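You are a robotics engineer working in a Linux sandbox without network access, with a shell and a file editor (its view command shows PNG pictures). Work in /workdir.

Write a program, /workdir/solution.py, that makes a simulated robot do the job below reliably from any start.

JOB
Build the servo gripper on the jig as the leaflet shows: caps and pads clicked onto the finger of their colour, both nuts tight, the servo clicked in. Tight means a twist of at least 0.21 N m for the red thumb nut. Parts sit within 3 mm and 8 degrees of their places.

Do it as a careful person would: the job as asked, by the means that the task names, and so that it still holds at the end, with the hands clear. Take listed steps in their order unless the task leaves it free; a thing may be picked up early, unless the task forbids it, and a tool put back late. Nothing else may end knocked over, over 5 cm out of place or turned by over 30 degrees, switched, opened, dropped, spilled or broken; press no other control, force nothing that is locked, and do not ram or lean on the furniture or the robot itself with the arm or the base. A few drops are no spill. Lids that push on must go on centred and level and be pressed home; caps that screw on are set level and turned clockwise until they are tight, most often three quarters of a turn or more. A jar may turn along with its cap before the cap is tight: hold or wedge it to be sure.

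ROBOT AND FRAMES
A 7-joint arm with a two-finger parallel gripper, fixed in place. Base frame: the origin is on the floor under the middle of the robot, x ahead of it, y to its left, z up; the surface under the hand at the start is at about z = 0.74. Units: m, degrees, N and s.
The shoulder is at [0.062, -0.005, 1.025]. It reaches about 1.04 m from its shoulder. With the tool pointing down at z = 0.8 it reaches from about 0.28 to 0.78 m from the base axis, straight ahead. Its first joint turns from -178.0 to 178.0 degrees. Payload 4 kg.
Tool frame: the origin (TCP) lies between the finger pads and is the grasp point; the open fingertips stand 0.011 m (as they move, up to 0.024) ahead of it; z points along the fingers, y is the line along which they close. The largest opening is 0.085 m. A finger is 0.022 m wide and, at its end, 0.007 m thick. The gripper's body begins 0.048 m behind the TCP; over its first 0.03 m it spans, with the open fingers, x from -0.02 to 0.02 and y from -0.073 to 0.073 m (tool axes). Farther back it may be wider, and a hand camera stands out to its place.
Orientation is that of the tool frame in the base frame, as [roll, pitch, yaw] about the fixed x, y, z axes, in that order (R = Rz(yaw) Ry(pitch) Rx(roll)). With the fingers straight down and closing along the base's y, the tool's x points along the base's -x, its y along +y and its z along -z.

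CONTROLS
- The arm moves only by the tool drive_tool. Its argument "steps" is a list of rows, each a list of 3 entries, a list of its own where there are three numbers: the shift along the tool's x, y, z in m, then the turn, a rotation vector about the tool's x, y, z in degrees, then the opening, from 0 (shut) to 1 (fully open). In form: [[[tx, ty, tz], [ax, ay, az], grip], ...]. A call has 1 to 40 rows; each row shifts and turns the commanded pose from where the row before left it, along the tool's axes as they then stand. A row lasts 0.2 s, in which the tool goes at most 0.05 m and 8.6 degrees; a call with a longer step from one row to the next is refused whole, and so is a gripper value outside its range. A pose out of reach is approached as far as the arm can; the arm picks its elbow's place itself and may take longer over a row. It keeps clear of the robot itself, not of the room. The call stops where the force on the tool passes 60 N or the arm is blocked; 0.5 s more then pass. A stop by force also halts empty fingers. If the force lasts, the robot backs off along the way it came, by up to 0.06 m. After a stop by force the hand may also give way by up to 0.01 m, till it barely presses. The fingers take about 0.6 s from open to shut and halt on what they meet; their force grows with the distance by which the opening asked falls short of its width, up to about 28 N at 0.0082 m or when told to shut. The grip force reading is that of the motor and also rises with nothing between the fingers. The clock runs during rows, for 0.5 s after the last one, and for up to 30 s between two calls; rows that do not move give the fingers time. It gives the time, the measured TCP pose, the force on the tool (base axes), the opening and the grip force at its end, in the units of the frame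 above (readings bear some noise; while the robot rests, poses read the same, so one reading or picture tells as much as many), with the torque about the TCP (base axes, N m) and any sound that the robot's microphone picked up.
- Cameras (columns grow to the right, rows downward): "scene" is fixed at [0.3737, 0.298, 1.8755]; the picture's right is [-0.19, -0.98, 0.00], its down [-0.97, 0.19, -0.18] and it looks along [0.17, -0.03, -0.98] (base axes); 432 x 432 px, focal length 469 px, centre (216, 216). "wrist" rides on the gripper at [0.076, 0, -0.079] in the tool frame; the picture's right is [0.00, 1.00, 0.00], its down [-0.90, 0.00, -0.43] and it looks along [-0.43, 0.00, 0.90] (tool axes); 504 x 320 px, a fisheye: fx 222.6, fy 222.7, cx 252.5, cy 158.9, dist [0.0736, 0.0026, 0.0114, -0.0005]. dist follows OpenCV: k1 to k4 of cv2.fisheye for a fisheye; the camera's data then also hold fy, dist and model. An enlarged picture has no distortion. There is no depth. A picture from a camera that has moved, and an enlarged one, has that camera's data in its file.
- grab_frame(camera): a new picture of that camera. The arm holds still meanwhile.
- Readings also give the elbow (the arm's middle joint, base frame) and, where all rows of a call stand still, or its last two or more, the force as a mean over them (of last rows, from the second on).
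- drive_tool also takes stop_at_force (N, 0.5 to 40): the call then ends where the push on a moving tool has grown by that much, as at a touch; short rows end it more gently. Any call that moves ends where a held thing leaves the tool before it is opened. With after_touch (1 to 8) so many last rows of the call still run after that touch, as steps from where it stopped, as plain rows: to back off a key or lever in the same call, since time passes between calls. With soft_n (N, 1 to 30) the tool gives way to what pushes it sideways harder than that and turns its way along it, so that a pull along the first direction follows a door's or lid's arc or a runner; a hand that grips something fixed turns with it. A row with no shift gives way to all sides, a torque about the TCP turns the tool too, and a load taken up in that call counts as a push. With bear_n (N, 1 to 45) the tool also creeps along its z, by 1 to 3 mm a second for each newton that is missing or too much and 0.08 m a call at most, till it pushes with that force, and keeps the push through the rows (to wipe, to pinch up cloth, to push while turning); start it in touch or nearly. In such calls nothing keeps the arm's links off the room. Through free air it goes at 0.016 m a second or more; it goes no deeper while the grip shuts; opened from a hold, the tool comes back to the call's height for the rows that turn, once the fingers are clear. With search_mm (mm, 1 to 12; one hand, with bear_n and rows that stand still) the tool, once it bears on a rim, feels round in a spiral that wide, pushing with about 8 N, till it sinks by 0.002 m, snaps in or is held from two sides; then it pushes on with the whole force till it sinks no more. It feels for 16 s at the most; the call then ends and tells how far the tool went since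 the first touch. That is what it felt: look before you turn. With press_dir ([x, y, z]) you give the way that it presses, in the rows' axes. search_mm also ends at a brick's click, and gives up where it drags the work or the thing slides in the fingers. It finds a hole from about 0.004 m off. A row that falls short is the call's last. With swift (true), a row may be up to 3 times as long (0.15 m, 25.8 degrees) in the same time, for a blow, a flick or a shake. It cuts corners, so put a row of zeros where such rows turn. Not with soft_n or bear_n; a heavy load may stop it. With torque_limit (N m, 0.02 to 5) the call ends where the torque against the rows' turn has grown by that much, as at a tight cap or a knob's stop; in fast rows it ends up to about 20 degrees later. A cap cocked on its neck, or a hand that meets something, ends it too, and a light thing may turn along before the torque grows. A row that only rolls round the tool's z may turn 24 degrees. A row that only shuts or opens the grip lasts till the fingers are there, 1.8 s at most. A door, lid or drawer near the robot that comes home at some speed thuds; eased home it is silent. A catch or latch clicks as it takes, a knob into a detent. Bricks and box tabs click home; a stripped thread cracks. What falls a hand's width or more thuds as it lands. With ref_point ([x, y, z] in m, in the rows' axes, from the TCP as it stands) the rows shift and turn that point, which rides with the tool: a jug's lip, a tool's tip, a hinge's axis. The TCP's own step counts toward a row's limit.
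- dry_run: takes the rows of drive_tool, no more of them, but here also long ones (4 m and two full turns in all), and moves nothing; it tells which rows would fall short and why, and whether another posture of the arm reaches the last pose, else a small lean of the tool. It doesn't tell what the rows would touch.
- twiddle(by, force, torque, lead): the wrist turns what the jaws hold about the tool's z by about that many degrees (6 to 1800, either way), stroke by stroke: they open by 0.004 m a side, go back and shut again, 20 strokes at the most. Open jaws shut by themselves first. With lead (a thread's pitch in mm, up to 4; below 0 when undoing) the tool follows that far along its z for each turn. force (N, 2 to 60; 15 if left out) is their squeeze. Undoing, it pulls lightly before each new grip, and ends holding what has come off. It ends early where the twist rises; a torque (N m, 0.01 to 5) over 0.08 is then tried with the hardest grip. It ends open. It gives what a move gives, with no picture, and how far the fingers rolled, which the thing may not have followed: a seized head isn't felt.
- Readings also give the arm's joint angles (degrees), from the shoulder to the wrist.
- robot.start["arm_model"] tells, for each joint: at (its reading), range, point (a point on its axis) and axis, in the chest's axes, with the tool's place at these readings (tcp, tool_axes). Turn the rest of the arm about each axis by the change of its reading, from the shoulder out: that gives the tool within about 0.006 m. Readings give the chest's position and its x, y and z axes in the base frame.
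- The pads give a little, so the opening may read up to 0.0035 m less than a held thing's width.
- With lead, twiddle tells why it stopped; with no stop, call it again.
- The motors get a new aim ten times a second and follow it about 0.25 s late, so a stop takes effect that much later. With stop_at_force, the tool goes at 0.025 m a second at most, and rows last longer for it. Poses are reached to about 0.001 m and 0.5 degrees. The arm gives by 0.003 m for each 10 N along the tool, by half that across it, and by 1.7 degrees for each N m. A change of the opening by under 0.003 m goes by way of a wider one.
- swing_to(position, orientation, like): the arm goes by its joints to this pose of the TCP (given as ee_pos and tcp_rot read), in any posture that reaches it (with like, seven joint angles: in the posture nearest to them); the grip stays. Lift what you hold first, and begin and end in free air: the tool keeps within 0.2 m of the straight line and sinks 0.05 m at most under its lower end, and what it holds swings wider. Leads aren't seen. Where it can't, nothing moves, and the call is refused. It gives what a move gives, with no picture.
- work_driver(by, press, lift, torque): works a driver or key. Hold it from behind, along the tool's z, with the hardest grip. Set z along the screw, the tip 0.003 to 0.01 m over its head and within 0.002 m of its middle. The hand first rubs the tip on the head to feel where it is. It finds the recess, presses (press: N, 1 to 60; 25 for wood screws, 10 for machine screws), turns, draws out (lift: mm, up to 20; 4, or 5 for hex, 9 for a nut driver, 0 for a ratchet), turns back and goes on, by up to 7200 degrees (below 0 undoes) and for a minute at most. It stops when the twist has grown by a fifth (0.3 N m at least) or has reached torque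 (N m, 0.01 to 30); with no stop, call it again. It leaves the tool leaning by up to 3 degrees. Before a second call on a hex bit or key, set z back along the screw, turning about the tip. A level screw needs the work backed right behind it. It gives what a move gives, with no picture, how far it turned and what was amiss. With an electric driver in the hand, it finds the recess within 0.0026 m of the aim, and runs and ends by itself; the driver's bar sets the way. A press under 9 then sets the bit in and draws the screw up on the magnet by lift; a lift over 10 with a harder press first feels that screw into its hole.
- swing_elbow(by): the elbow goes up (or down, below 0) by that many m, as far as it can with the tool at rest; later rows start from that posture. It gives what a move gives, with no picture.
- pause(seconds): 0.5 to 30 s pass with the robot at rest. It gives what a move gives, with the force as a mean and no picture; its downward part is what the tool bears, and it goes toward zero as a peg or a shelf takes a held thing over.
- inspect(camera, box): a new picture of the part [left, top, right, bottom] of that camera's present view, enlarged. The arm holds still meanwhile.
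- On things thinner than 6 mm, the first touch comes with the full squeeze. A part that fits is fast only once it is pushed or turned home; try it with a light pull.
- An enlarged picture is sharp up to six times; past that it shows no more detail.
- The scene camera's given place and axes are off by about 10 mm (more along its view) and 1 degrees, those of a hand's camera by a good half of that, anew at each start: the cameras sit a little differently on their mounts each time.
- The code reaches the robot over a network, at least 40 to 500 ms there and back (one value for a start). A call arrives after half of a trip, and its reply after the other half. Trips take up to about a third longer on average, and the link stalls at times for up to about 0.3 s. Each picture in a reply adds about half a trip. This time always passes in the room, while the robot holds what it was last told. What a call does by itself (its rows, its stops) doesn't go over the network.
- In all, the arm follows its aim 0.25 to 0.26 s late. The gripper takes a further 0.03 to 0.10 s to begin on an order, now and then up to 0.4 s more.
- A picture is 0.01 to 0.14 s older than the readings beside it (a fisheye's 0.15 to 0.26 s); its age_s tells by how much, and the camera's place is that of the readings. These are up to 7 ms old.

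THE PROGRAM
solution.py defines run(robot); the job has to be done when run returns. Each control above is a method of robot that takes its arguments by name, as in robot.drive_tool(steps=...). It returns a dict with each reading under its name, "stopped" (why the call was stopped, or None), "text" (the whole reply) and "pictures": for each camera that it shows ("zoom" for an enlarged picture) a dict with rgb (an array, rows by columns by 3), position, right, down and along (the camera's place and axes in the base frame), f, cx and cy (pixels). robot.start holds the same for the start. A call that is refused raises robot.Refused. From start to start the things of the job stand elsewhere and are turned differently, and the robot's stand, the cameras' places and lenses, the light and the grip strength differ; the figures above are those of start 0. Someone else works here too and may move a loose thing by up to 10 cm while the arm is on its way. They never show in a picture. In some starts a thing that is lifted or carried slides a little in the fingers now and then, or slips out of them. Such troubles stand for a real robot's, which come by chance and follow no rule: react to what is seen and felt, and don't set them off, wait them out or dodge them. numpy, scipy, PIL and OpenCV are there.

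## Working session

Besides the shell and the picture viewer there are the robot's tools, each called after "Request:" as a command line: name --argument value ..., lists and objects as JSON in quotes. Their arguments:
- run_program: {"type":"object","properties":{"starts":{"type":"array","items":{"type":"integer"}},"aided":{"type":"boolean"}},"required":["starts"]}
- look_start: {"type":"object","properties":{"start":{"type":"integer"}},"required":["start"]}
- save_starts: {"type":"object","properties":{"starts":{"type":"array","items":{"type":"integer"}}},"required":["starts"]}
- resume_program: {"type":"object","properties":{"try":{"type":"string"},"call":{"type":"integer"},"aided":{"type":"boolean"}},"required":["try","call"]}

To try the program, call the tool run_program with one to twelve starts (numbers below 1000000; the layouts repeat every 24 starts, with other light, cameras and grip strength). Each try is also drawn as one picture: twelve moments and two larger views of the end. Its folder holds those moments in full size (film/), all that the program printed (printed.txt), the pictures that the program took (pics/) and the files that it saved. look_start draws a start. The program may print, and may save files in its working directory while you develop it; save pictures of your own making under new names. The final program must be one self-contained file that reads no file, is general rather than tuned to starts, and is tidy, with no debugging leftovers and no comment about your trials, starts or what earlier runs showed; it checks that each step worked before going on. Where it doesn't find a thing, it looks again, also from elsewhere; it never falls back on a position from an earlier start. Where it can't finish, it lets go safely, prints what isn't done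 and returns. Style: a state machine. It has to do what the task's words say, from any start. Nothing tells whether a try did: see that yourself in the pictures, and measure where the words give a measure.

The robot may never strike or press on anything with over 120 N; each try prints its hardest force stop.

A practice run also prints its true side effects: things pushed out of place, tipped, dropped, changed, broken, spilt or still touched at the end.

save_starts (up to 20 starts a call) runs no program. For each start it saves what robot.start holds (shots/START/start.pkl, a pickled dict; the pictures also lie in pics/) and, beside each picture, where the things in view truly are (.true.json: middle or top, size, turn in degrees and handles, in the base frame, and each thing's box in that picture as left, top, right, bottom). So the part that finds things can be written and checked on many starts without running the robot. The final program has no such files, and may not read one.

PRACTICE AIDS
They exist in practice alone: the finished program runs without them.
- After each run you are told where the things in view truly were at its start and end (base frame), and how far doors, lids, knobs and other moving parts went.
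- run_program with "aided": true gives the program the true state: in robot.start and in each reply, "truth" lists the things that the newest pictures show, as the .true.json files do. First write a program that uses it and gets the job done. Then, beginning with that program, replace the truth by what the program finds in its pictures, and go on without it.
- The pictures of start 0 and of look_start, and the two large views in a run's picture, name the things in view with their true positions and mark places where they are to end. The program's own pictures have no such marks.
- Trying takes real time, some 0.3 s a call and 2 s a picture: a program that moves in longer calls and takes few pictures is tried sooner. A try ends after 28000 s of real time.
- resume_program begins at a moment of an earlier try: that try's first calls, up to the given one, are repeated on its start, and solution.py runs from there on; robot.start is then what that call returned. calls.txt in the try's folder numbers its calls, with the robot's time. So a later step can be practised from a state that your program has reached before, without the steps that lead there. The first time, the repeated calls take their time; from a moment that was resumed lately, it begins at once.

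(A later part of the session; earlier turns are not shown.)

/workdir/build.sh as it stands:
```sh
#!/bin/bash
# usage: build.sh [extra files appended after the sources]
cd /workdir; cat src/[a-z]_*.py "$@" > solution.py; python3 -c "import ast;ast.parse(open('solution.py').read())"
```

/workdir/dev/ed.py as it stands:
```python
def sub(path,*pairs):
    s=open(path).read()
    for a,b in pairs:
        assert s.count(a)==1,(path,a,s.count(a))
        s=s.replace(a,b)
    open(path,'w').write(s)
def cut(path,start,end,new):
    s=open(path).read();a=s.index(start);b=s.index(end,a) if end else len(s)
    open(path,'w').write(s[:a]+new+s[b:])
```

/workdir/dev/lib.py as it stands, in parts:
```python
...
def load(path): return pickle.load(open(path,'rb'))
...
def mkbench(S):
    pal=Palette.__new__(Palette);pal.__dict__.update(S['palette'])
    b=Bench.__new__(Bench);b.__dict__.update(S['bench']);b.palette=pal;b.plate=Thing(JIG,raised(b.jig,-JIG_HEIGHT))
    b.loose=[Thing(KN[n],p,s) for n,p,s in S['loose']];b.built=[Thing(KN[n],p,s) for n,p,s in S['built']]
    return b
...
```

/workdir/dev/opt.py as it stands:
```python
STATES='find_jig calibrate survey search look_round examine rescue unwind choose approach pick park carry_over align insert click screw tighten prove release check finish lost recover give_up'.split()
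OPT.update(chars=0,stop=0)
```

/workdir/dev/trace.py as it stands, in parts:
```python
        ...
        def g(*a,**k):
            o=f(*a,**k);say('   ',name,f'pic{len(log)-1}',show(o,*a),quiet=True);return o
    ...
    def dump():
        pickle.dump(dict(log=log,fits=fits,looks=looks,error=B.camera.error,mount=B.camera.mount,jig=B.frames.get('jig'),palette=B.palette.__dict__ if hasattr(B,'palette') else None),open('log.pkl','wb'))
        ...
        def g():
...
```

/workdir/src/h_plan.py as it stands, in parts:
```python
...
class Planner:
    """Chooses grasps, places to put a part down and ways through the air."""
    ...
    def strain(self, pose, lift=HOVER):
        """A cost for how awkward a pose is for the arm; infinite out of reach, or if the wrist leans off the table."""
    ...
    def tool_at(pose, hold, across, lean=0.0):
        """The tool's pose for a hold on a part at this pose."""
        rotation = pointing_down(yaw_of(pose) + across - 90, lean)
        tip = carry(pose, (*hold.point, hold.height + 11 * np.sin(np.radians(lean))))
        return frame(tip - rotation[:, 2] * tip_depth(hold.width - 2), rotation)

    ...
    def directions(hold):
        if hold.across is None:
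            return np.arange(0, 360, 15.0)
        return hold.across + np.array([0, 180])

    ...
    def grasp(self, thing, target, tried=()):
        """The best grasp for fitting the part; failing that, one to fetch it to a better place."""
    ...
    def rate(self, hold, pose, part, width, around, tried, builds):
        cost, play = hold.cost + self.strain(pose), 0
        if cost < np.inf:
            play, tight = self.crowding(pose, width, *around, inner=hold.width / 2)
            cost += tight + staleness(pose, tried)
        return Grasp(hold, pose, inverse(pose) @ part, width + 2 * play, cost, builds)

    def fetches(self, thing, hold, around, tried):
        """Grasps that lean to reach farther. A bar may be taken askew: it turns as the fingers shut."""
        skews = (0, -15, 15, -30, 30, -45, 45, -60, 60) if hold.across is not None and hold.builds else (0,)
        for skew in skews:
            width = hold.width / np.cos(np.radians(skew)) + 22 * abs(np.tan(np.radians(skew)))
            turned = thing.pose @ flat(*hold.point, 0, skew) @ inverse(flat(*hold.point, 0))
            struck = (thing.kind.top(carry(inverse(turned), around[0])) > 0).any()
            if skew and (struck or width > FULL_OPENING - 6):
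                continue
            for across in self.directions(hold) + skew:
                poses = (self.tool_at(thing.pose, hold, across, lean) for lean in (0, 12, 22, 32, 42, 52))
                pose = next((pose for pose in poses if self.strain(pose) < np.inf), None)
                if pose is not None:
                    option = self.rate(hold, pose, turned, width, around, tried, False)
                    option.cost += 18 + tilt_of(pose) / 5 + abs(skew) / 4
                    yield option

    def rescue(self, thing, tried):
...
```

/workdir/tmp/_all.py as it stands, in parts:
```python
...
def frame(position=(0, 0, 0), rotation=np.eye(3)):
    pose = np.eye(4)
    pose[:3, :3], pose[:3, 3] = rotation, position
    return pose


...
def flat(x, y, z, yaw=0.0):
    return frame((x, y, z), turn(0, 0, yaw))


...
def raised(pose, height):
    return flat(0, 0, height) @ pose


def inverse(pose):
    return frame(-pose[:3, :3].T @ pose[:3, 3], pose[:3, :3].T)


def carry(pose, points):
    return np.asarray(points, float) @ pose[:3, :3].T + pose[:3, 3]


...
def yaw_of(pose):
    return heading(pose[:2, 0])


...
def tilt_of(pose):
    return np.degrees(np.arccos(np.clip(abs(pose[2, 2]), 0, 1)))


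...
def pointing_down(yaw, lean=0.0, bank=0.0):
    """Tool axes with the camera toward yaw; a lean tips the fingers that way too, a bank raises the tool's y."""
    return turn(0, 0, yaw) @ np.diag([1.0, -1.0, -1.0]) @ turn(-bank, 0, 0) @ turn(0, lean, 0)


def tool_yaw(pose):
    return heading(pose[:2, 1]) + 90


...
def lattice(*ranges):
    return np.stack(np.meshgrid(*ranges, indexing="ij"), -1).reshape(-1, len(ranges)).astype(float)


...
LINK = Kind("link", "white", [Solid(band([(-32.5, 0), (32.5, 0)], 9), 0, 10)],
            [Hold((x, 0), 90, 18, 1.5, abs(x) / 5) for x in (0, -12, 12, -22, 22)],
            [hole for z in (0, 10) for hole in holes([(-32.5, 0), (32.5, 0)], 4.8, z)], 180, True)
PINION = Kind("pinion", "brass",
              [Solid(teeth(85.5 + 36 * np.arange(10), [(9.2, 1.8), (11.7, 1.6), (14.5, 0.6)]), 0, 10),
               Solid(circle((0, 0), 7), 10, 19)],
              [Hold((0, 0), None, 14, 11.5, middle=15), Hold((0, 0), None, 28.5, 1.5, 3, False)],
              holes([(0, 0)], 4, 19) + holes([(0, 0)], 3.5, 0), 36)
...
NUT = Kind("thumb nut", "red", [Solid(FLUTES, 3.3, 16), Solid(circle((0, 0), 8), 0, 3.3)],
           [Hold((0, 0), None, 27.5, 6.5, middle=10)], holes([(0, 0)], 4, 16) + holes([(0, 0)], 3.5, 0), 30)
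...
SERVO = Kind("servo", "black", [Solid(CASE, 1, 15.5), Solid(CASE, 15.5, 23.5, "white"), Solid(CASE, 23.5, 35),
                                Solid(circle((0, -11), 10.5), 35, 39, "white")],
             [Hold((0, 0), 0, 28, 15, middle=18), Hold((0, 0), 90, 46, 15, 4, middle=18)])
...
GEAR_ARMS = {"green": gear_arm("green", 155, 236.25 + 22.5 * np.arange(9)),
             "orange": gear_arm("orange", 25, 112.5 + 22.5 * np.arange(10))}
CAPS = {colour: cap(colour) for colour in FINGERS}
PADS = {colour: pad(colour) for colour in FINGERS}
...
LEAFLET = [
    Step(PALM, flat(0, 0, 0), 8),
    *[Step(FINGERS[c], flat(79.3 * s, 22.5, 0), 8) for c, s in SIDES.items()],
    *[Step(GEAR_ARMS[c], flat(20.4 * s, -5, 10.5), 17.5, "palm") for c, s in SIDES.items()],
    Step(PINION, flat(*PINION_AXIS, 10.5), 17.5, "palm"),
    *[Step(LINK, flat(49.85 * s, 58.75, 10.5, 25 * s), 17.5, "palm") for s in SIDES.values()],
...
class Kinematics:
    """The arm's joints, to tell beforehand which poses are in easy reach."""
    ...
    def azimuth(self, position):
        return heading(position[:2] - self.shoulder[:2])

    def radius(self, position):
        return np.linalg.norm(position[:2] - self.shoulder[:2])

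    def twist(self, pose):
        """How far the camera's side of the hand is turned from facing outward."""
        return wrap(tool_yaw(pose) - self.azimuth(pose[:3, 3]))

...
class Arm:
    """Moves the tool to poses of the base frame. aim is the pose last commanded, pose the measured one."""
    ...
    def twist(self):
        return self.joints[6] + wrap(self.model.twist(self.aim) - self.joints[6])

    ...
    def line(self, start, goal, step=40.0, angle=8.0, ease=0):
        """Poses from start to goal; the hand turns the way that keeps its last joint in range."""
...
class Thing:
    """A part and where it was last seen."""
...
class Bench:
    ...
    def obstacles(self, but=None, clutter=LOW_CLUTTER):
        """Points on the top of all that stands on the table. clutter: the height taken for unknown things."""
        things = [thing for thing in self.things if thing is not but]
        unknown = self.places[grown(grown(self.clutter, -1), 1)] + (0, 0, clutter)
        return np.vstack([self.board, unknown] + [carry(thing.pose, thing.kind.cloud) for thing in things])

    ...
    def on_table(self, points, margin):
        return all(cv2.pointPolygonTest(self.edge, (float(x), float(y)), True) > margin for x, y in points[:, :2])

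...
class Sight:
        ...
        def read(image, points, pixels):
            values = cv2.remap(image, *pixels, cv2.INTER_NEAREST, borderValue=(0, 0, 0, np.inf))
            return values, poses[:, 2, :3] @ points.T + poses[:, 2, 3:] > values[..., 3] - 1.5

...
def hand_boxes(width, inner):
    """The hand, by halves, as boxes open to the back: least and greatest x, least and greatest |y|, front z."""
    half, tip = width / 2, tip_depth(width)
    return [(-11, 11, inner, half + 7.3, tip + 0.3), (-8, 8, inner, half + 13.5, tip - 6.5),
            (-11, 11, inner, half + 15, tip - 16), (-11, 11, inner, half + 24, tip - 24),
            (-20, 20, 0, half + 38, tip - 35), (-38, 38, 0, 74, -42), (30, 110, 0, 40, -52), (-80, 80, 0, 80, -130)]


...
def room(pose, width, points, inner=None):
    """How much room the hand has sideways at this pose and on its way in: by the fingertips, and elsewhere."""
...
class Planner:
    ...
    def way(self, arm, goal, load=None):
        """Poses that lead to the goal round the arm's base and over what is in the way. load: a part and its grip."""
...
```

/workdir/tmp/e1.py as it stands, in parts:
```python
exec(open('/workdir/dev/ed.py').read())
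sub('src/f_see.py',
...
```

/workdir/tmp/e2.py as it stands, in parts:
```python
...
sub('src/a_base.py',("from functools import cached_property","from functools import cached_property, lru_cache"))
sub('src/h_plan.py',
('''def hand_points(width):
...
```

View /workdir/tmp/a.png

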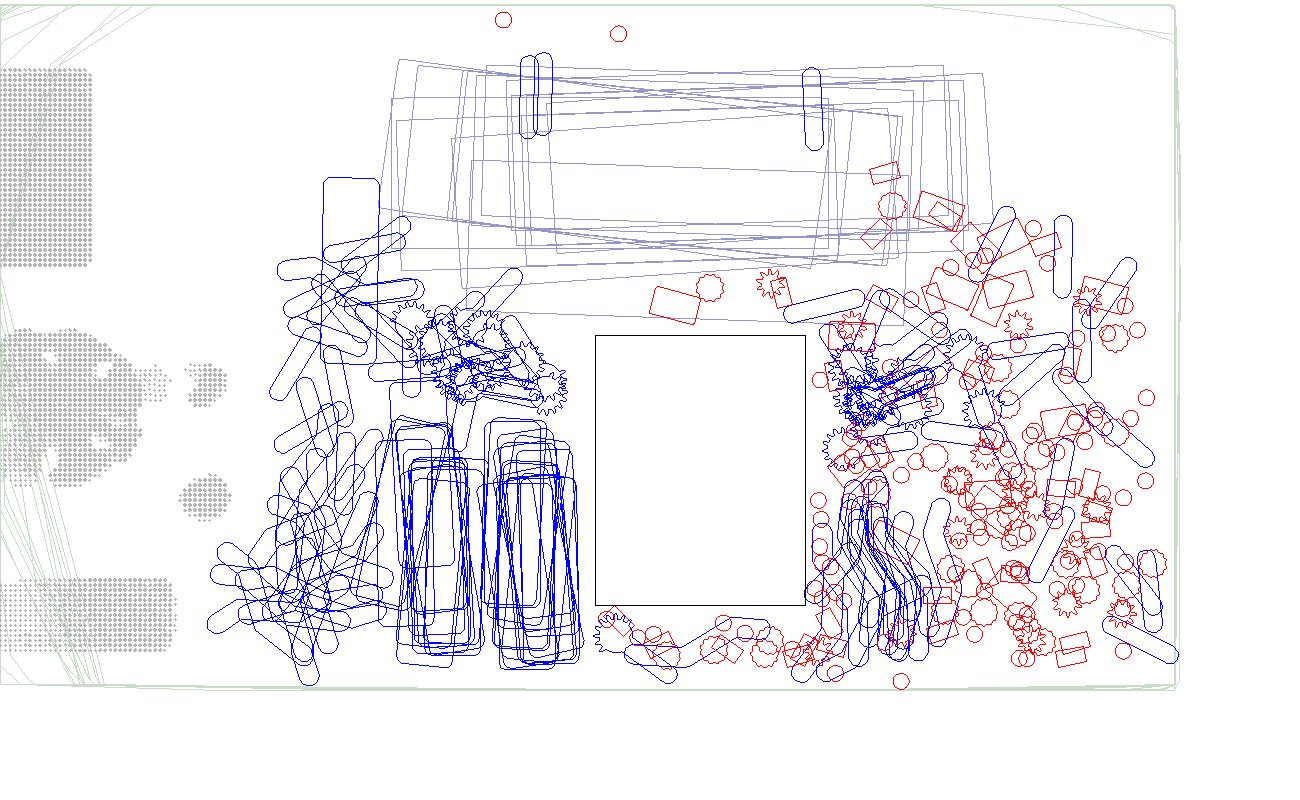

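```bash
cd /workdir && nproc && python3 - <<'EOF'
exec(open('dev/ed.py').read())
p='src/h_plan.py'
sub(p,('''            for across in self.directions(hold) + skew:
                poses = (self.tool_at(thing.pose, hold, across, lean) for lean in (0, 12, 22, 32, 42, 52))
                pose = next((pose for pose in poses if self.strain(pose) < np.inf), None)
                if pose is not None:
                    option = self.rate(hold, pose, turned, width, around, tried, False)
                    option.cost += 18 + tilt_of(pose) / 5 + abs(skew) / 4
                    yield option
''','''            for across, lean in lattice(self.directions(hold) + skew, (0, 12, 22, 32, 42, 52, 60, -12, -22)):
                pose = self.tool_at(thing.pose, hold, across, lean)
                option = self.rate(hold, pose, turned, width, around, tried, False)
                option.cost += 18 + abs(lean) / 5 + abs(skew) / 4 + 8 * (not 0 <= lean < 55)
                yield option
'''),("hold.height + 11 * np.sin(np.radians(lean))","hold.height + 11 * np.sin(np.radians(abs(lean)))"),
('"""Grasps that lean to reach farther. A bar may be taken askew: it turns as the fingers shut."""','"""Grasps that lean, to reach farther or to keep clear. A bar may be taken askew: the fingers turn it."""'))
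EOF
cat > dev/cover.py <<'EOF'
import os;os.environ['OMP_NUM_THREADS']=os.environ['OPENBLAS_NUM_THREADS']='1'
exec(open('/workdir/dev/lib.py').read())
from multiprocessing import Pool
snaps=load('tmp/snaps.pkl')
def setup(s):
    S=load(snaps[s]);b=mkbench(S);m=Kinematics.__new__(Kinematics);m.__dict__.update(S['model'])
    b.loose=[t for t in b.loose if carry(inverse(b.jig),t.centre)[1]<350];return b,m,Planner(m,b)
def target(b,k):
    st=[s for s in LEAFLET if s.kind is k][0];fr={s.kind.name:s.place for s in LEAFLET};fr['jig']=np.eye(4);return b.jig@fr[st.on]@st.place
def job(s):
    b,m,pl=setup(s);rng=np.random.default_rng(s);out=[];base=list(b.loose);tree=cKDTree(b.obstacles()[:,:2]);bt=cKDTree(b.board[:,:2])
    while len(out)<N:
        k=rng.choice([PADS['green'],CAPS['green'],NUT,SERVO,PINION,LINK,GEAR_ARMS['orange']])
        p=b.plate.pose@flat(rng.uniform(-420,460),rng.uniform(Y0,335),0,rng.uniform(0,360))@flat(*-k.middle);o=carry(p,k.cloud)
        if tree.query(o[:,:2])[0].min()<6 or bt.query(o[:,:2])[0].min()<12 or not b.on_table(o[::20],10) or m.radius(p[:3,3])>890: continue
        t=Thing(k,p);b.loose=base+[t];t0=time.time();g=pl.grasp(t,target(b,k))
        out.append((s,k.name,inverse(b.jig)@p,None if g is None else (g.cost,tilt_of(g.pose),g.builds),time.time()-t0,bt.query(o[:,:2])[0].min(),tree.query(o[:,:2])[0].min(),m.radius(t.centre)))
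    return out
if __name__=='__main__':
    N=int(sys.argv[1]);Y0=float(sys.argv[2])
    b,m,pl=setup(13);t=[t for t in b.loose if t.kind is PADS['green']][0];g=pl.grasp(t,target(b,t.kind));print(g and (g.cost,tilt_of(g.pose),g.hold,g.opening,tool_yaw(g.pose)-yaw_of(b.jig)))
    R=sum(Pool(4).map(job,list(snaps)),[]);pickle.dump(R,open('tmp/cover.pkl','wb'))
    print(len(R),'none',sum(r[3] is None for r in R),'fetch',sum(r[3] is not None and not r[3][2] for r in R),'max time %.1f'%max(r[4] for r in R))
    for r in R:
        if r[3] is None: print(r[0],r[1],r[2][:2,3].round(),round(yaw_of(r[2])),'board %.0f any %.0f radius %.0f'%r[5:])
EOF
time python3 dev/cover.py 60 -165
```

```text
2
(np.float64(40.1164816486257), np.float64(51.99999999999999), Hold(point=(0, 0), across=90, width=28, height=5, cost=5, builds=True, middle=10), np.float64(44.882615284967024), np.float64(119.87941203830968))
960 none 5 fetch 378 max time 10.9
2 link [303. 145.] -19 board 86 any 6 radius 774
11 orange gear arm [386. 251.] -30 board 167 any 16 radius 883
7 green cap [-252.  292.] 78 board 14 any 14 radius 845
8 green pad [272. 328.] 19 board 62 any 18 radius 876
18 orange gear arm [266. 287.] 11 board 102 any 6 radius 871
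real	0m46.947s
user	1m32.370s
sys	0m0.232s
```

```bash
cd /workdir && cat > dev/cover2.py <<'EOF'
exec(open('/workdir/dev/cover.py').read().split("def job")[0])
def mock(m,pose,opening):
    a=Arm.__new__(Arm);a.model=m;a.aim=a.pose=pose;a.opening=a.gap=opening;a.joints=np.r_[np.zeros(6),m.twist(pose)];return a
def dense(width):
    out=[]
    for back,front,within,without,low in hand_boxes(width,width/2): out.append(lattice(np.linspace(back,front,2+int((front-back)/8)),np.linspace(within,without,2+int((without-within)/8)),np.arange(low,-330,-10)))
    h=np.vstack(out);return np.vstack([h,h*(1,-1,1)])
def check(b,m,pl,start,goal,opening,load=None):
    a=mock(m,start,opening);first,*level=pl.way(a,goal,load);poses=a.line(start,first,15)+level+a.line(level[-1],goal,15)
    bt=cKDTree(b.board);h=dense(opening)
    return sum(np.linalg.norm(p[:3,3]-m.hand_length*p[:3,2]-m.shoulder)>m.span[1]+10 for p in poses),min(bt.query(carry(p,h),distance_upper_bound=20)[0].min() for p in poses[-25:]+poses[:15])
def both(b,m,pl,t,g):
    home=frame(carry(b.jig,(0,0,120)),pointing_down(m.azimuth(b.jig[:3,3])))
    r1=check(b,m,pl,home,g.hover,85);b.loose=[x for x in b.loose if x is not t]
    return r1,check(b,m,pl,raised(g.pose,30),home,g.hold.width,(t.kind,g.grip))
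def job(s):
    b,m,pl=setup(s);rng=np.random.default_rng(s);out=[];base=list(b.loose);tree=cKDTree(b.obstacles()[:,:2]);bt=cKDTree(b.board[:,:2])
    while len(out)<N:
        k=rng.choice([PADS['green'],CAPS['green'],NUT,SERVO,PINION,LINK])
        p=b.plate.pose@flat(rng.uniform(-420,460),rng.uniform(150,335),0,rng.uniform(0,360))@flat(*-k.middle);o=carry(p,k.cloud)
        if tree.query(o[:,:2])[0].min()<6 or not 12<bt.query(o[:,:2])[0].min()<80 or not b.on_table(o[::20],10) or m.radius(p[:3,3])>890: continue
        t=Thing(k,p);b.loose=base+[t];g=pl.grasp(t,target(b,k))
        out.append((s,k.name,inverse(b.jig)@p,None if g is None else (round(g.cost),round(tilt_of(g.pose)),*both(b,m,pl,t,g)),bt.query(o[:,:2])[0].min(),m.radius(t.centre)))
    return out
if __name__=='__main__':
    N=int(sys.argv[1])
    b,m,pl=setup(13);t=[t for t in b.loose if t.kind is PADS['green']][0];g=pl.grasp(t,target(b,t.kind));print(g.cost,tilt_of(g.pose),g.hold.width,g.opening,room(g.pose,g.opening,b.board),both(b,m,pl,t,g))
    R=sum(Pool(2).map(job,list(snaps)),[])
    print(len(R),'none',sum(r[3] is None for r in R))
    for r in R:
        if r[3] is None or r[3][2][0] or r[3][3][0] or min(r[3][2][1],r[3][3][1])<4: print(r[0],r[1],r[2][:2,3].round(),round(yaw_of(r[2])),r[3] and (r[3][:2],np.round(r[3][2:],1).tolist()),'board %.0f radius %.0f'%r[4:])
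EOF
time python3 dev/cover2.py 12
```

```text
40.1164816486257 51.99999999999999 28 44.882615284967024 (np.float64(31.757011150082622), np.float64(4.872126490790254)) ((np.int64(0), np.float64(inf)), (np.int64(0), np.float64(7.626084631246176)))
192 none 2
3 green cap [188. 313.] 83 ((42, 32), [[0.0, inf], [0.0, 0.4]]) board 44 radius 866
11 link [273. 274.] -176 None board 36 radius 857
7 pinion [252. 301.] -97 ((41, 42), [[0.0, inf], [0.0, 1.8]]) board 31 radius 816
7 pinion [239. 316.] 45 ((29, 52), [[0.0, 15.4], [0.0, 0.6]]) board 16 radius 828
7 green cap [248. 290.] -100 None board 33 radius 805
real	0m49.469s
user	1m27.976s
sys	0m0.473s
```

```bash
cd /workdir && ./build.sh && python3 dev/lint.py; awk 'length>120' solution.py | wc -l; cp solution.py tmp/plain_v3.py
```

```text
unused def __post_init__
attrs never read set()
0
```

Request:
run_program --starts '[20,21,22,23,37,39,61,63]'

```text
start 20: the program ran to its end; ended at 1203 s after 755 calls; force stops 0; side effects: none; picture: runs/033_start20/film.png
truly, at the start (base frame, m): black palm plate middle [0.284, 0.482, 0.759], turned -38.0 degrees; orange finger middle [0.569, 0.256, 0.754], turned -39.0 degrees; orange gear arm middle [0.644, 0.383, 0.745], turned -161.0 degrees; white link middle [0.712, 0.16, 0.745], turned -18.0 degrees; green finger middle [0.129, 0.64, 0.754], turned -64.0 degrees; green gear arm middle [0.373, 0.645, 0.745], turned 71.0 degrees; white link middle [0.338, 0.805, 0.745], turned -47.0 degrees; brass pinion middle [0.776, 0.267, 0.749], turned 147.0 degrees; blue cover plate middle [0.217, 0.544, 0.747], turned -46.0 degrees; metal spacer middle [0.455, 0.208, 0.746], turned -59.0 degrees; metal spacer middle [0.714, 0.073, 0.746], turned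 148.0 degrees; orange retaining cap middle [0.357, 0.286, 0.747], turned -2.0 degrees; orange retaining cap middle [0.538, 0.11, 0.747], turned 102.0 degrees; orange fingertip pad middle [0.653, 0.008, 0.75], turned -102.0 degrees; green retaining cap middle [0.377, 0.23, 0.747], turned -92.0 degrees; green retaining cap middle [0.625, 0.112, 0.747], turned -140.0 degrees
truly, at the end (base frame, m): orange finger middle [0.539, 0.408, 0.762], turned -45.0 degrees; orange gear arm middle [0.468, 0.364, 0.764], turned -46.0 degrees; white link middle [0.441, 0.47, 0.764], turned 110.0 degrees; green finger middle [0.45, 0.496, 0.762], turned -45.0 degrees; green gear arm middle [0.406, 0.425, 0.764], turned -45.0 degrees; white link middle [0.512, 0.399, 0.764], turned 159.0 degrees; blue cover plate middle [0.435, 0.393, 0.777], turned -45.0 degrees; orange retaining cap middle [0.507, 0.352, 0.776], turned -2.0 degrees; orange retaining cap middle [0.542, 0.387, 0.776], turned 132.0 degrees; orange fingertip pad middle [0.565, 0.458, 0.769], turned -45.0 degrees; green retaining cap middle [0.394, 0.465, 0.776], turned -61.0 degrees; green retaining cap middle [0.43, 0.5, 0.776], turned -95.0 degrees; green fingertip pad middle [0.5, 0.523, 0.769], turned 135.0 degrees; red thumb nut middle [0.491, 0.45, 0.786], turned -78.0 degrees; red thumb nut middle [0.379, 0.336, 0.786], turned 129.0 degrees; gripper servo middle [0.423, 0.37, 0.797], turned -45.0 degrees
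The gripper is built.

start 21: the program ran to its end; ended at 1225 s after 790 calls; force stops 0; side effects: none; picture: runs/033_start21/film.png
truly, at the start (base frame, m): black palm plate middle [0.347, 0.325, 0.759], turned -32.0 degrees; orange finger middle [0.492, 0.056, 0.754], turned -169.0 degrees; orange gear arm middle [0.71, 0.144, 0.745], turned -51.0 degrees; white link middle [0.635, -0.013, 0.745], turned 110.0 degrees; green finger middle [0.113, 0.471, 0.754], turned 28.0 degrees; green gear arm middle [0.463, 0.526, 0.745], turned -179.0 degrees; white link middle [0.268, 0.55, 0.745], turned -48.0 degrees; brass pinion middle [0.597, 0.121, 0.749], turned -32.0 degrees; blue cover plate middle [0.292, 0.418, 0.747], turned -45.0 degrees; metal spacer middle [0.746, 0.191, 0.746], turned -42.0 degrees; orange retaining cap middle [0.857, 0.06, 0.747], turned 44.0 degrees; orange retaining cap middle [0.779, 0.109, 0.747], turned 132.0 degrees; orange fingertip pad middle [0.96, 0.222, 0.75], turned 69.0 degrees; green retaining cap middle [0.668, 0.032, 0.747], turned -47.0 degrees; green retaining cap middle [0.636, 0.079, 0.747], turned -104.0 degrees; green fingertip pad middle [0.705, -0.142, 0.75], turned 54.0 degrees
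truly, at the end (base frame, m): orange finger middle [0.609, 0.267, 0.762], turned -45.0 degrees; orange gear arm middle [0.538, 0.222, 0.764], turned -45.0 degrees; white link middle [0.512, 0.328, 0.764], turned -70.0 degrees; green finger middle [0.521, 0.355, 0.762], turned -45.0 degrees; green gear arm middle [0.477, 0.283, 0.764], turned -45.0 degrees; white link middle [0.582, 0.257, 0.764], turned -20.0 degrees; blue cover plate middle [0.505, 0.251, 0.777], turned -45.0 degrees; orange retaining cap middle [0.613, 0.247, 0.776], turned 71.0 degrees; orange retaining cap middle [0.578, 0.211, 0.776], turned 133.0 degrees; orange fingertip pad middle [0.635, 0.317, 0.769], turned 136.0 degrees; green retaining cap middle [0.501, 0.358, 0.776], turned -3.0 degrees; green retaining cap middle [0.465, 0.323, 0.776], turned -74.0 degrees; green fingertip pad middle [0.571, 0.381, 0.769], turned 136.0 degrees; red thumb nut middle [0.449, 0.194, 0.786], turned -159.0 degrees; red thumb nut middle [0.562, 0.308, 0.786], turned -54.0 degrees; gripper servo middle [0.494, 0.228, 0.797], turned -45.0 degrees
The gripper is built.

start 22: the program ran to its end; ended at 1230 s after 766 calls; force stops 0; side effects: none; picture: runs/033_start22/film.png
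truly, at the start (base frame, m): black palm plate middle [0.484, 0.281, 0.759], turned -92.0 degrees; orange finger middle [0.393, 0.051, 0.754], turned -40.0 degrees; orange gear arm middle [0.66, -0.107, 0.745], turned -144.0 degrees; white link middle [0.728, -0.306, 0.745], turned 166.0 degrees; green finger middle [0.431, 0.534, 0.754], turned -170.0 degrees; green gear arm middle [0.677, 0.326, 0.745], turned -83.0 degrees; white link middle [0.63, 0.425, 0.745], turned 135.0 degrees; brass pinion middle [0.758, -0.185, 0.749], turned -131.0 degrees; blue cover plate middle [0.481, 0.393, 0.747], turned -103.0 degrees; metal spacer middle [0.574, -0.038, 0.746], turned 2.0 degrees; metal spacer middle [0.535, -0.003, 0.746], turned -100.0 degrees; orange retaining cap middle [0.457, -0.325, 0.747], turned 121.0 degrees; orange retaining cap middle [0.473, -0.103, 0.747], turned 19.0 degrees; orange fingertip pad middle [0.398, -0.306, 0.75], turned 47.0 degrees; green retaining cap middle [0.579, -0.289, 0.747], turned -179.0 degrees; green retaining cap middle [0.567, -0.151, 0.747], turned 29.0 degrees
truly, at the end (base frame, m): black palm plate middle [0.535, 0.12, 0.767], turned -90.0 degrees; orange finger middle [0.62, 0.057, 0.762], turned -90.0 degrees; orange gear arm middle [0.538, 0.076, 0.764], turned -90.0 degrees; white link middle [0.594, 0.07, 0.764], turned 115.0 degrees; green finger middle [0.62, 0.182, 0.762], turned -90.0 degrees; green gear arm middle [0.538, 0.163, 0.764], turned -90.0 degrees; white link middle [0.594, 0.17, 0.764], turned 64.0 degrees; blue cover plate middle [0.535, 0.12, 0.777], turned -90.0 degrees; orange retaining cap middle [0.608, 0.04, 0.776], turned 151.0 degrees; orange retaining cap middle [0.558, 0.04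, 0.776], turned 35.0 degrees; orange fingertip pad middle [0.674, 0.074, 0.769], turned 90.0 degrees; green retaining cap middle [0.608, 0.199, 0.776], turned -133.0 degrees; green retaining cap middle [0.558, 0.199, 0.776], turned 59.0 degrees; green fingertip pad middle [0.674, 0.165, 0.769], turned 89.0 degrees; red thumb nut middle [0.615, 0.12, 0.786], turned -147.0 degrees; red thumb nut middle [0.455, 0.12, 0.786], turned 98.0 degrees
The gripper is built.

start 23: the program ran to its end; ended at 1510 s after 865 calls; force stops 0; side effects: none; picture: runs/033_start23/film.png
truly, at the start (base frame, m): black palm plate middle [0.25, 0.526, 0.759], turned -51.0 degrees; orange finger middle [0.474, 0.248, 0.754], turned -43.0 degrees; orange gear arm middle [0.583, 0.368, 0.745], turned -41.0 degrees; white link middle [0.829, 0.278, 0.745], turned 11.0 degrees; green finger middle [0.028, 0.679, 0.754], turned 25.0 degrees; green gear arm middle [0.377, 0.653, 0.745], turned 61.0 degrees; white link middle [0.284, 0.755, 0.745], turned -56.0 degrees; brass pinion middle [0.724, 0.282, 0.749], turned -127.0 degrees; blue cover plate middle [0.159, 0.584, 0.747], turned -47.0 degrees; metal spacer middle [0.507, 0.354, 0.746], turned 37.0 degrees; metal spacer middle [0.346, 0.286, 0.746], turned 42.0 degrees; orange retaining cap middle [0.746, 0.385, 0.747], turned 98.0 degrees; orange retaining cap middle [0.597, 0.241, 0.747], turned 138.0 degrees; orange fingertip pad middle [0.785, 0.414, 0.75], turned 79.0 degrees; green retaining cap middle [0.627, 0.207, 0.747], turned -92.0 degrees; green retaining cap middle [0.604, 0.164, 0.747], turned -172.0 degrees
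truly, at the end (base frame, m): black palm plate middle [0.399, 0.427, 0.767], turned -45.0 degrees; orange finger middle [0.503, 0.443, 0.762], turned -45.0 degrees; orange gear arm middle [0.432, 0.399, 0.764], turned -45.0 degrees; white link middle [0.476, 0.434, 0.764], turned -20.0 degrees; green finger middle [0.415, 0.531, 0.762], turned -45.0 degrees; green gear arm middle [0.37, 0.46, 0.764], turned -45.0 degrees; white link middle [0.406, 0.504, 0.764], turned -70.0 degrees; blue cover plate middle [0.4, 0.428, 0.777], turned -45.0 degrees; orange retaining cap middle [0.507, 0.423, 0.776], turned 106.0 degrees; orange retaining cap middle [0.471, 0.387, 0.776], turned 154.0 degrees; orange fingertip pad middle [0.529, 0.493, 0.769], turned 135.0 degrees; green retaining cap middle [0.359, 0.5, 0.776], turned -47.0 degrees; green retaining cap middle [0.395, 0.535, 0.776], turned -93.0 degrees; green fingertip pad middle [0.465, 0.558, 0.769], turned -45.0 degrees; red thumb nut middle [0.343, 0.371, 0.786], turned -45.0 degrees; red thumb nut middle [0.456, 0.484, 0.786], turned 144.0 degrees
The gripper is built.

start 37: the program ran to its end; ended at 1592 s after 879 calls; force stops 0; side effects: none; picture: runs/033_start37/film.png
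truly, at the start (base frame, m): black palm plate middle [0.469, 0.457, 0.759], turned -91.0 degrees; orange finger middle [0.447, 0.124, 0.754], turned -133.0 degrees; orange gear arm middle [0.587, 0.082, 0.745], turned -90.0 degrees; white link middle [0.611, -0.061, 0.745], turned 131.0 degrees; green finger middle [0.379, 0.703, 0.754], turned -38.0 degrees; green gear arm middle [0.658, 0.526, 0.745], turned 157.0 degrees; white link middle [0.566, 0.653, 0.745], turned -163.0 degrees; brass pinion middle [0.372, -0.152, 0.749], turned 65.0 degrees; blue cover plate middle [0.442, 0.535, 0.747], turned -88.0 degrees; metal spacer middle [0.446, -0.107, 0.746], turned 1.0 degrees; metal spacer middle [0.342, 0.084, 0.746], turned 167.0 degrees; orange retaining cap middle [0.502, 0.021, 0.747], turned 138.0 degrees; orange retaining cap middle [0.363, 0.246, 0.747], turned 134.0 degrees; orange fingertip pad middle [0.498, -0.09, 0.75], turned -7.0 degrees; green retaining cap middle [0.413, -0.048, 0.747], turned 14.0 degrees; green retaining cap middle [0.567, -0.124, 0.747], turned 165.0 degrees
truly, at the end (base frame, m): black palm plate middle [0.485, 0.27, 0.767], turned -90.0 degrees; orange finger middle [0.569, 0.207, 0.762], turned -90.0 degrees; orange gear arm middle [0.488, 0.226, 0.764], turned -90.0 degrees; white link middle [0.544, 0.319, 0.764], turned -115.0 degrees; green finger middle [0.569, 0.332, 0.762], turned -90.0 degrees; green gear arm middle [0.488, 0.313, 0.764], turned -89.0 degrees; white link middle [0.544, 0.22, 0.764], turned 115.0 degrees; blue cover plate middle [0.486, 0.27, 0.777], turned -90.0 degrees; orange retaining cap middle [0.507, 0.191, 0.776], turned 170.0 degrees; orange retaining cap middle [0.557, 0.19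, 0.776], turned 151.0 degrees; orange fingertip pad middle [0.624, 0.224, 0.769], turned 89.0 degrees; green retaining cap middle [0.507, 0.349, 0.776], turned 75.0 degrees; green retaining cap middle [0.557, 0.349, 0.776], turned -148.0 degrees; green fingertip pad middle [0.623, 0.315, 0.769], turned 89.0 degrees; red thumb nut middle [0.405, 0.27, 0.786], turned 42.0 degrees; red thumb nut middle [0.565, 0.27, 0.786], turned 153.0 degrees
The gripper is built.

start 39: the program ran to its end; ended at 1259 s after 800 calls; force stops 0; side effects: none; picture: runs/033_start39/film.png
truly, at the start (base frame, m): black palm plate middle [0.308, 0.44, 0.759], turned -47.0 degrees; orange finger middle [0.503, 0.144, 0.754], turned 72.0 degrees; orange gear arm middle [0.675, 0.297, 0.745], turned -45.0 degrees; white link middle [0.811, 0.236, 0.745], turned -36.0 degrees; green finger middle [0.127, 0.574, 0.754], turned -28.0 degrees; green gear arm middle [0.321, 0.298, 0.745], turned 125.0 degrees; white link middle [0.322, 0.733, 0.745], turned 115.0 degrees; brass pinion middle [0.606, 0.024, 0.749], turned 140.0 degrees; blue cover plate middle [0.269, 0.534, 0.747], turned -39.0 degrees; metal spacer middle [0.909, 0.195, 0.746], turned -115.0 degrees; metal spacer middle [0.543, 0.259, 0.746], turned 145.0 degrees; orange retaining cap middle [0.752, 0.151, 0.747], turned 43.0 degrees; orange retaining cap middle [0.659, 0.109, 0.747], turned 134.0 degrees; orange fingertip pad middle [0.674, 0.447, 0.75], turned 150.0 degrees; green retaining cap middle [0.771, 0.061, 0.747], turned 10.0 degrees; green retaining cap middle [0.693, 0.376, 0.747], turned -118.0 degrees
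truly, at the end (base frame, m): black palm plate middle [0.47, 0.357, 0.767], turned -45.0 degrees; orange finger middle [0.574, 0.373, 0.762], turned -45.0 degrees; orange gear arm middle [0.502, 0.328, 0.764], turned -45.0 degrees; white link middle [0.547, 0.364, 0.764], turned -20.0 degrees; green finger middle [0.486, 0.461, 0.762], turned -45.0 degrees; green gear arm middle [0.441, 0.39, 0.764], turned -45.0 degrees; white link middle [0.476, 0.434, 0.764], turned 109.0 degrees; blue cover plate middle [0.47, 0.357, 0.777], turned -45.0 degrees; orange retaining cap middle [0.577, 0.352, 0.776], turned 59.0 degrees; orange retaining cap middle [0.542, 0.317, 0.776], turned 146.0 degrees; orange fingertip pad middle [0.6, 0.423, 0.769], turned 136.0 degrees; green retaining cap middle [0.466, 0.464, 0.776], turned 55.0 degrees; green retaining cap middle [0.43, 0.429, 0.776], turned -106.0 degrees; green fingertip pad middle [0.536, 0.487, 0.769], turned 135.0 degrees; red thumb nut middle [0.413, 0.301, 0.786], turned -166.0 degrees; red thumb nut middle [0.526, 0.414, 0.786], turned 52.0 degrees
The gripper is built.

start 61: the program ran to its end; ended at 1337 s after 732 calls; force stops 0; side effects: none; picture: runs/033_start61/film.png
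truly, at the start (base frame, m): black palm plate middle [0.469, 0.457, 0.759], turned -91.0 degrees; orange finger middle [0.447, 0.124, 0.754], turned -133.0 degrees; orange gear arm middle [0.587, 0.082, 0.745], turned -90.0 degrees; white link middle [0.611, -0.061, 0.745], turned 131.0 degrees; green finger middle [0.379, 0.703, 0.754], turned -38.0 degrees; green gear arm middle [0.658, 0.526, 0.745], turned 157.0 degrees; white link middle [0.566, 0.653, 0.745], turned -163.0 degrees; brass pinion middle [0.372, -0.152, 0.749], turned 65.0 degrees; blue cover plate middle [0.442, 0.535, 0.747], turned -88.0 degrees; metal spacer middle [0.446, -0.107, 0.746], turned 1.0 degrees; metal spacer middle [0.342, 0.084, 0.746], turned 167.0 degrees; orange retaining cap middle [0.502, 0.021, 0.747], turned 138.0 degrees; orange retaining cap middle [0.363, 0.246, 0.747], turned 134.0 degrees; orange fingertip pad middle [0.498, -0.09, 0.75], turned -7.0 degrees; green retaining cap middle [0.413, -0.048, 0.747], turned 14.0 degrees; green retaining cap middle [0.567, -0.124, 0.747], turned 165.0 degrees
truly, at the end (base frame, m): orange finger middle [0.569, 0.207, 0.762], turned -90.0 degrees; orange gear arm middle [0.487, 0.226, 0.764], turned -90.0 degrees; white link middle [0.544, 0.319, 0.764], turned -115.0 degrees; green finger middle [0.569, 0.332, 0.762], turned -90.0 degrees; green gear arm middle [0.487, 0.313, 0.764], turned -90.0 degrees; white link middle [0.544, 0.22, 0.764], turned 115.0 degrees; blue cover plate middle [0.485, 0.27, 0.777], turned -90.0 degrees; orange retaining cap middle [0.507, 0.19, 0.776], turned 168.0 degrees; orange retaining cap middle [0.557, 0.19, 0.776], turned 147.0 degrees; orange fingertip pad middle [0.623, 0.224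, 0.769], turned 90.0 degrees; green retaining cap middle [0.507, 0.349, 0.776], turned 76.0 degrees; green retaining cap middle [0.557, 0.349, 0.776], turned -147.0 degrees; green fingertip pad middle [0.623, 0.315, 0.769], turned -90.0 degrees; red thumb nut middle [0.405, 0.27, 0.786], turned -2.0 degrees; red thumb nut middle [0.565, 0.269, 0.786], turned 119.0 degrees; gripper servo middle [0.461, 0.262, 0.797], turned -90.0 degrees
The gripper is built.

start 63: the program ran to its end; ended at 1312 s after 817 calls; force stops 0; side effects: none; picture: runs/033_start63/film.png
truly, at the start (base frame, m): black palm plate middle [0.308, 0.44, 0.759], turned -47.0 degrees; orange finger middle [0.503, 0.144, 0.754], turned 72.0 degrees; orange gear arm middle [0.675, 0.297, 0.745], turned -45.0 degrees; white link middle [0.811, 0.236, 0.745], turned -36.0 degrees; green finger middle [0.127, 0.574, 0.754], turned -28.0 degrees; green gear arm middle [0.321, 0.298, 0.745], turned 125.0 degrees; white link middle [0.322, 0.733, 0.745], turned 115.0 degrees; brass pinion middle [0.606, 0.024, 0.749], turned 140.0 degrees; blue cover plate middle [0.269, 0.534, 0.747], turned -39.0 degrees; metal spacer middle [0.909, 0.195, 0.746], turned -115.0 degrees; metal spacer middle [0.543, 0.259, 0.746], turned 145.0 degrees; orange retaining cap middle [0.752, 0.151, 0.747], turned 43.0 degrees; orange retaining cap middle [0.659, 0.109, 0.747], turned 134.0 degrees; orange fingertip pad middle [0.674, 0.447, 0.75], turned 150.0 degrees; green retaining cap middle [0.771, 0.061, 0.747], turned 10.0 degrees; green retaining cap middle [0.693, 0.376, 0.747], turned -118.0 degrees
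truly, at the end (base frame, m): black palm plate middle [0.47, 0.357, 0.767], turned -45.0 degrees; orange finger middle [0.574, 0.373, 0.762], turned -45.0 degrees; orange gear arm middle [0.503, 0.329, 0.764], turned -45.0 degrees; white link middle [0.547, 0.364, 0.764], turned -20.0 degrees; green finger middle [0.486, 0.461, 0.762], turned -45.0 degrees; green gear arm middle [0.441, 0.39, 0.764], turned -45.0 degrees; white link middle [0.477, 0.434, 0.764], turned 110.0 degrees; blue cover plate middle [0.47, 0.357, 0.777], turned -45.0 degrees; orange retaining cap middle [0.578, 0.352, 0.776], turned 59.0 degrees; orange retaining cap middle [0.542, 0.317, 0.776], turned 147.0 degrees; orange fingertip pad middle [0.6, 0.423, 0.769], turned 136.0 degrees; green retaining cap middle [0.465, 0.464, 0.776], turned 49.0 degrees; green retaining cap middle [0.43, 0.429, 0.776], turned -104.0 degrees; green fingertip pad middle [0.536, 0.487, 0.769], turned 135.0 degrees; red thumb nut middle [0.414, 0.301, 0.786], turned 105.0 degrees; red thumb nut middle [0.526, 0.414, 0.786], turned -71.0 degrees
The gripper is built.
```

```bash
cd /workdir && cmp solution.py tmp/plain_v3.py && wc solution.py && ls runs | tail -12
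```

```text
  2277  13752 115338 solution.py
032_start12
032_start13
032_start15
032_start18
033_start20
033_start21
033_start22
033_start23
033_start37
033_start39
033_start61
033_start63
```

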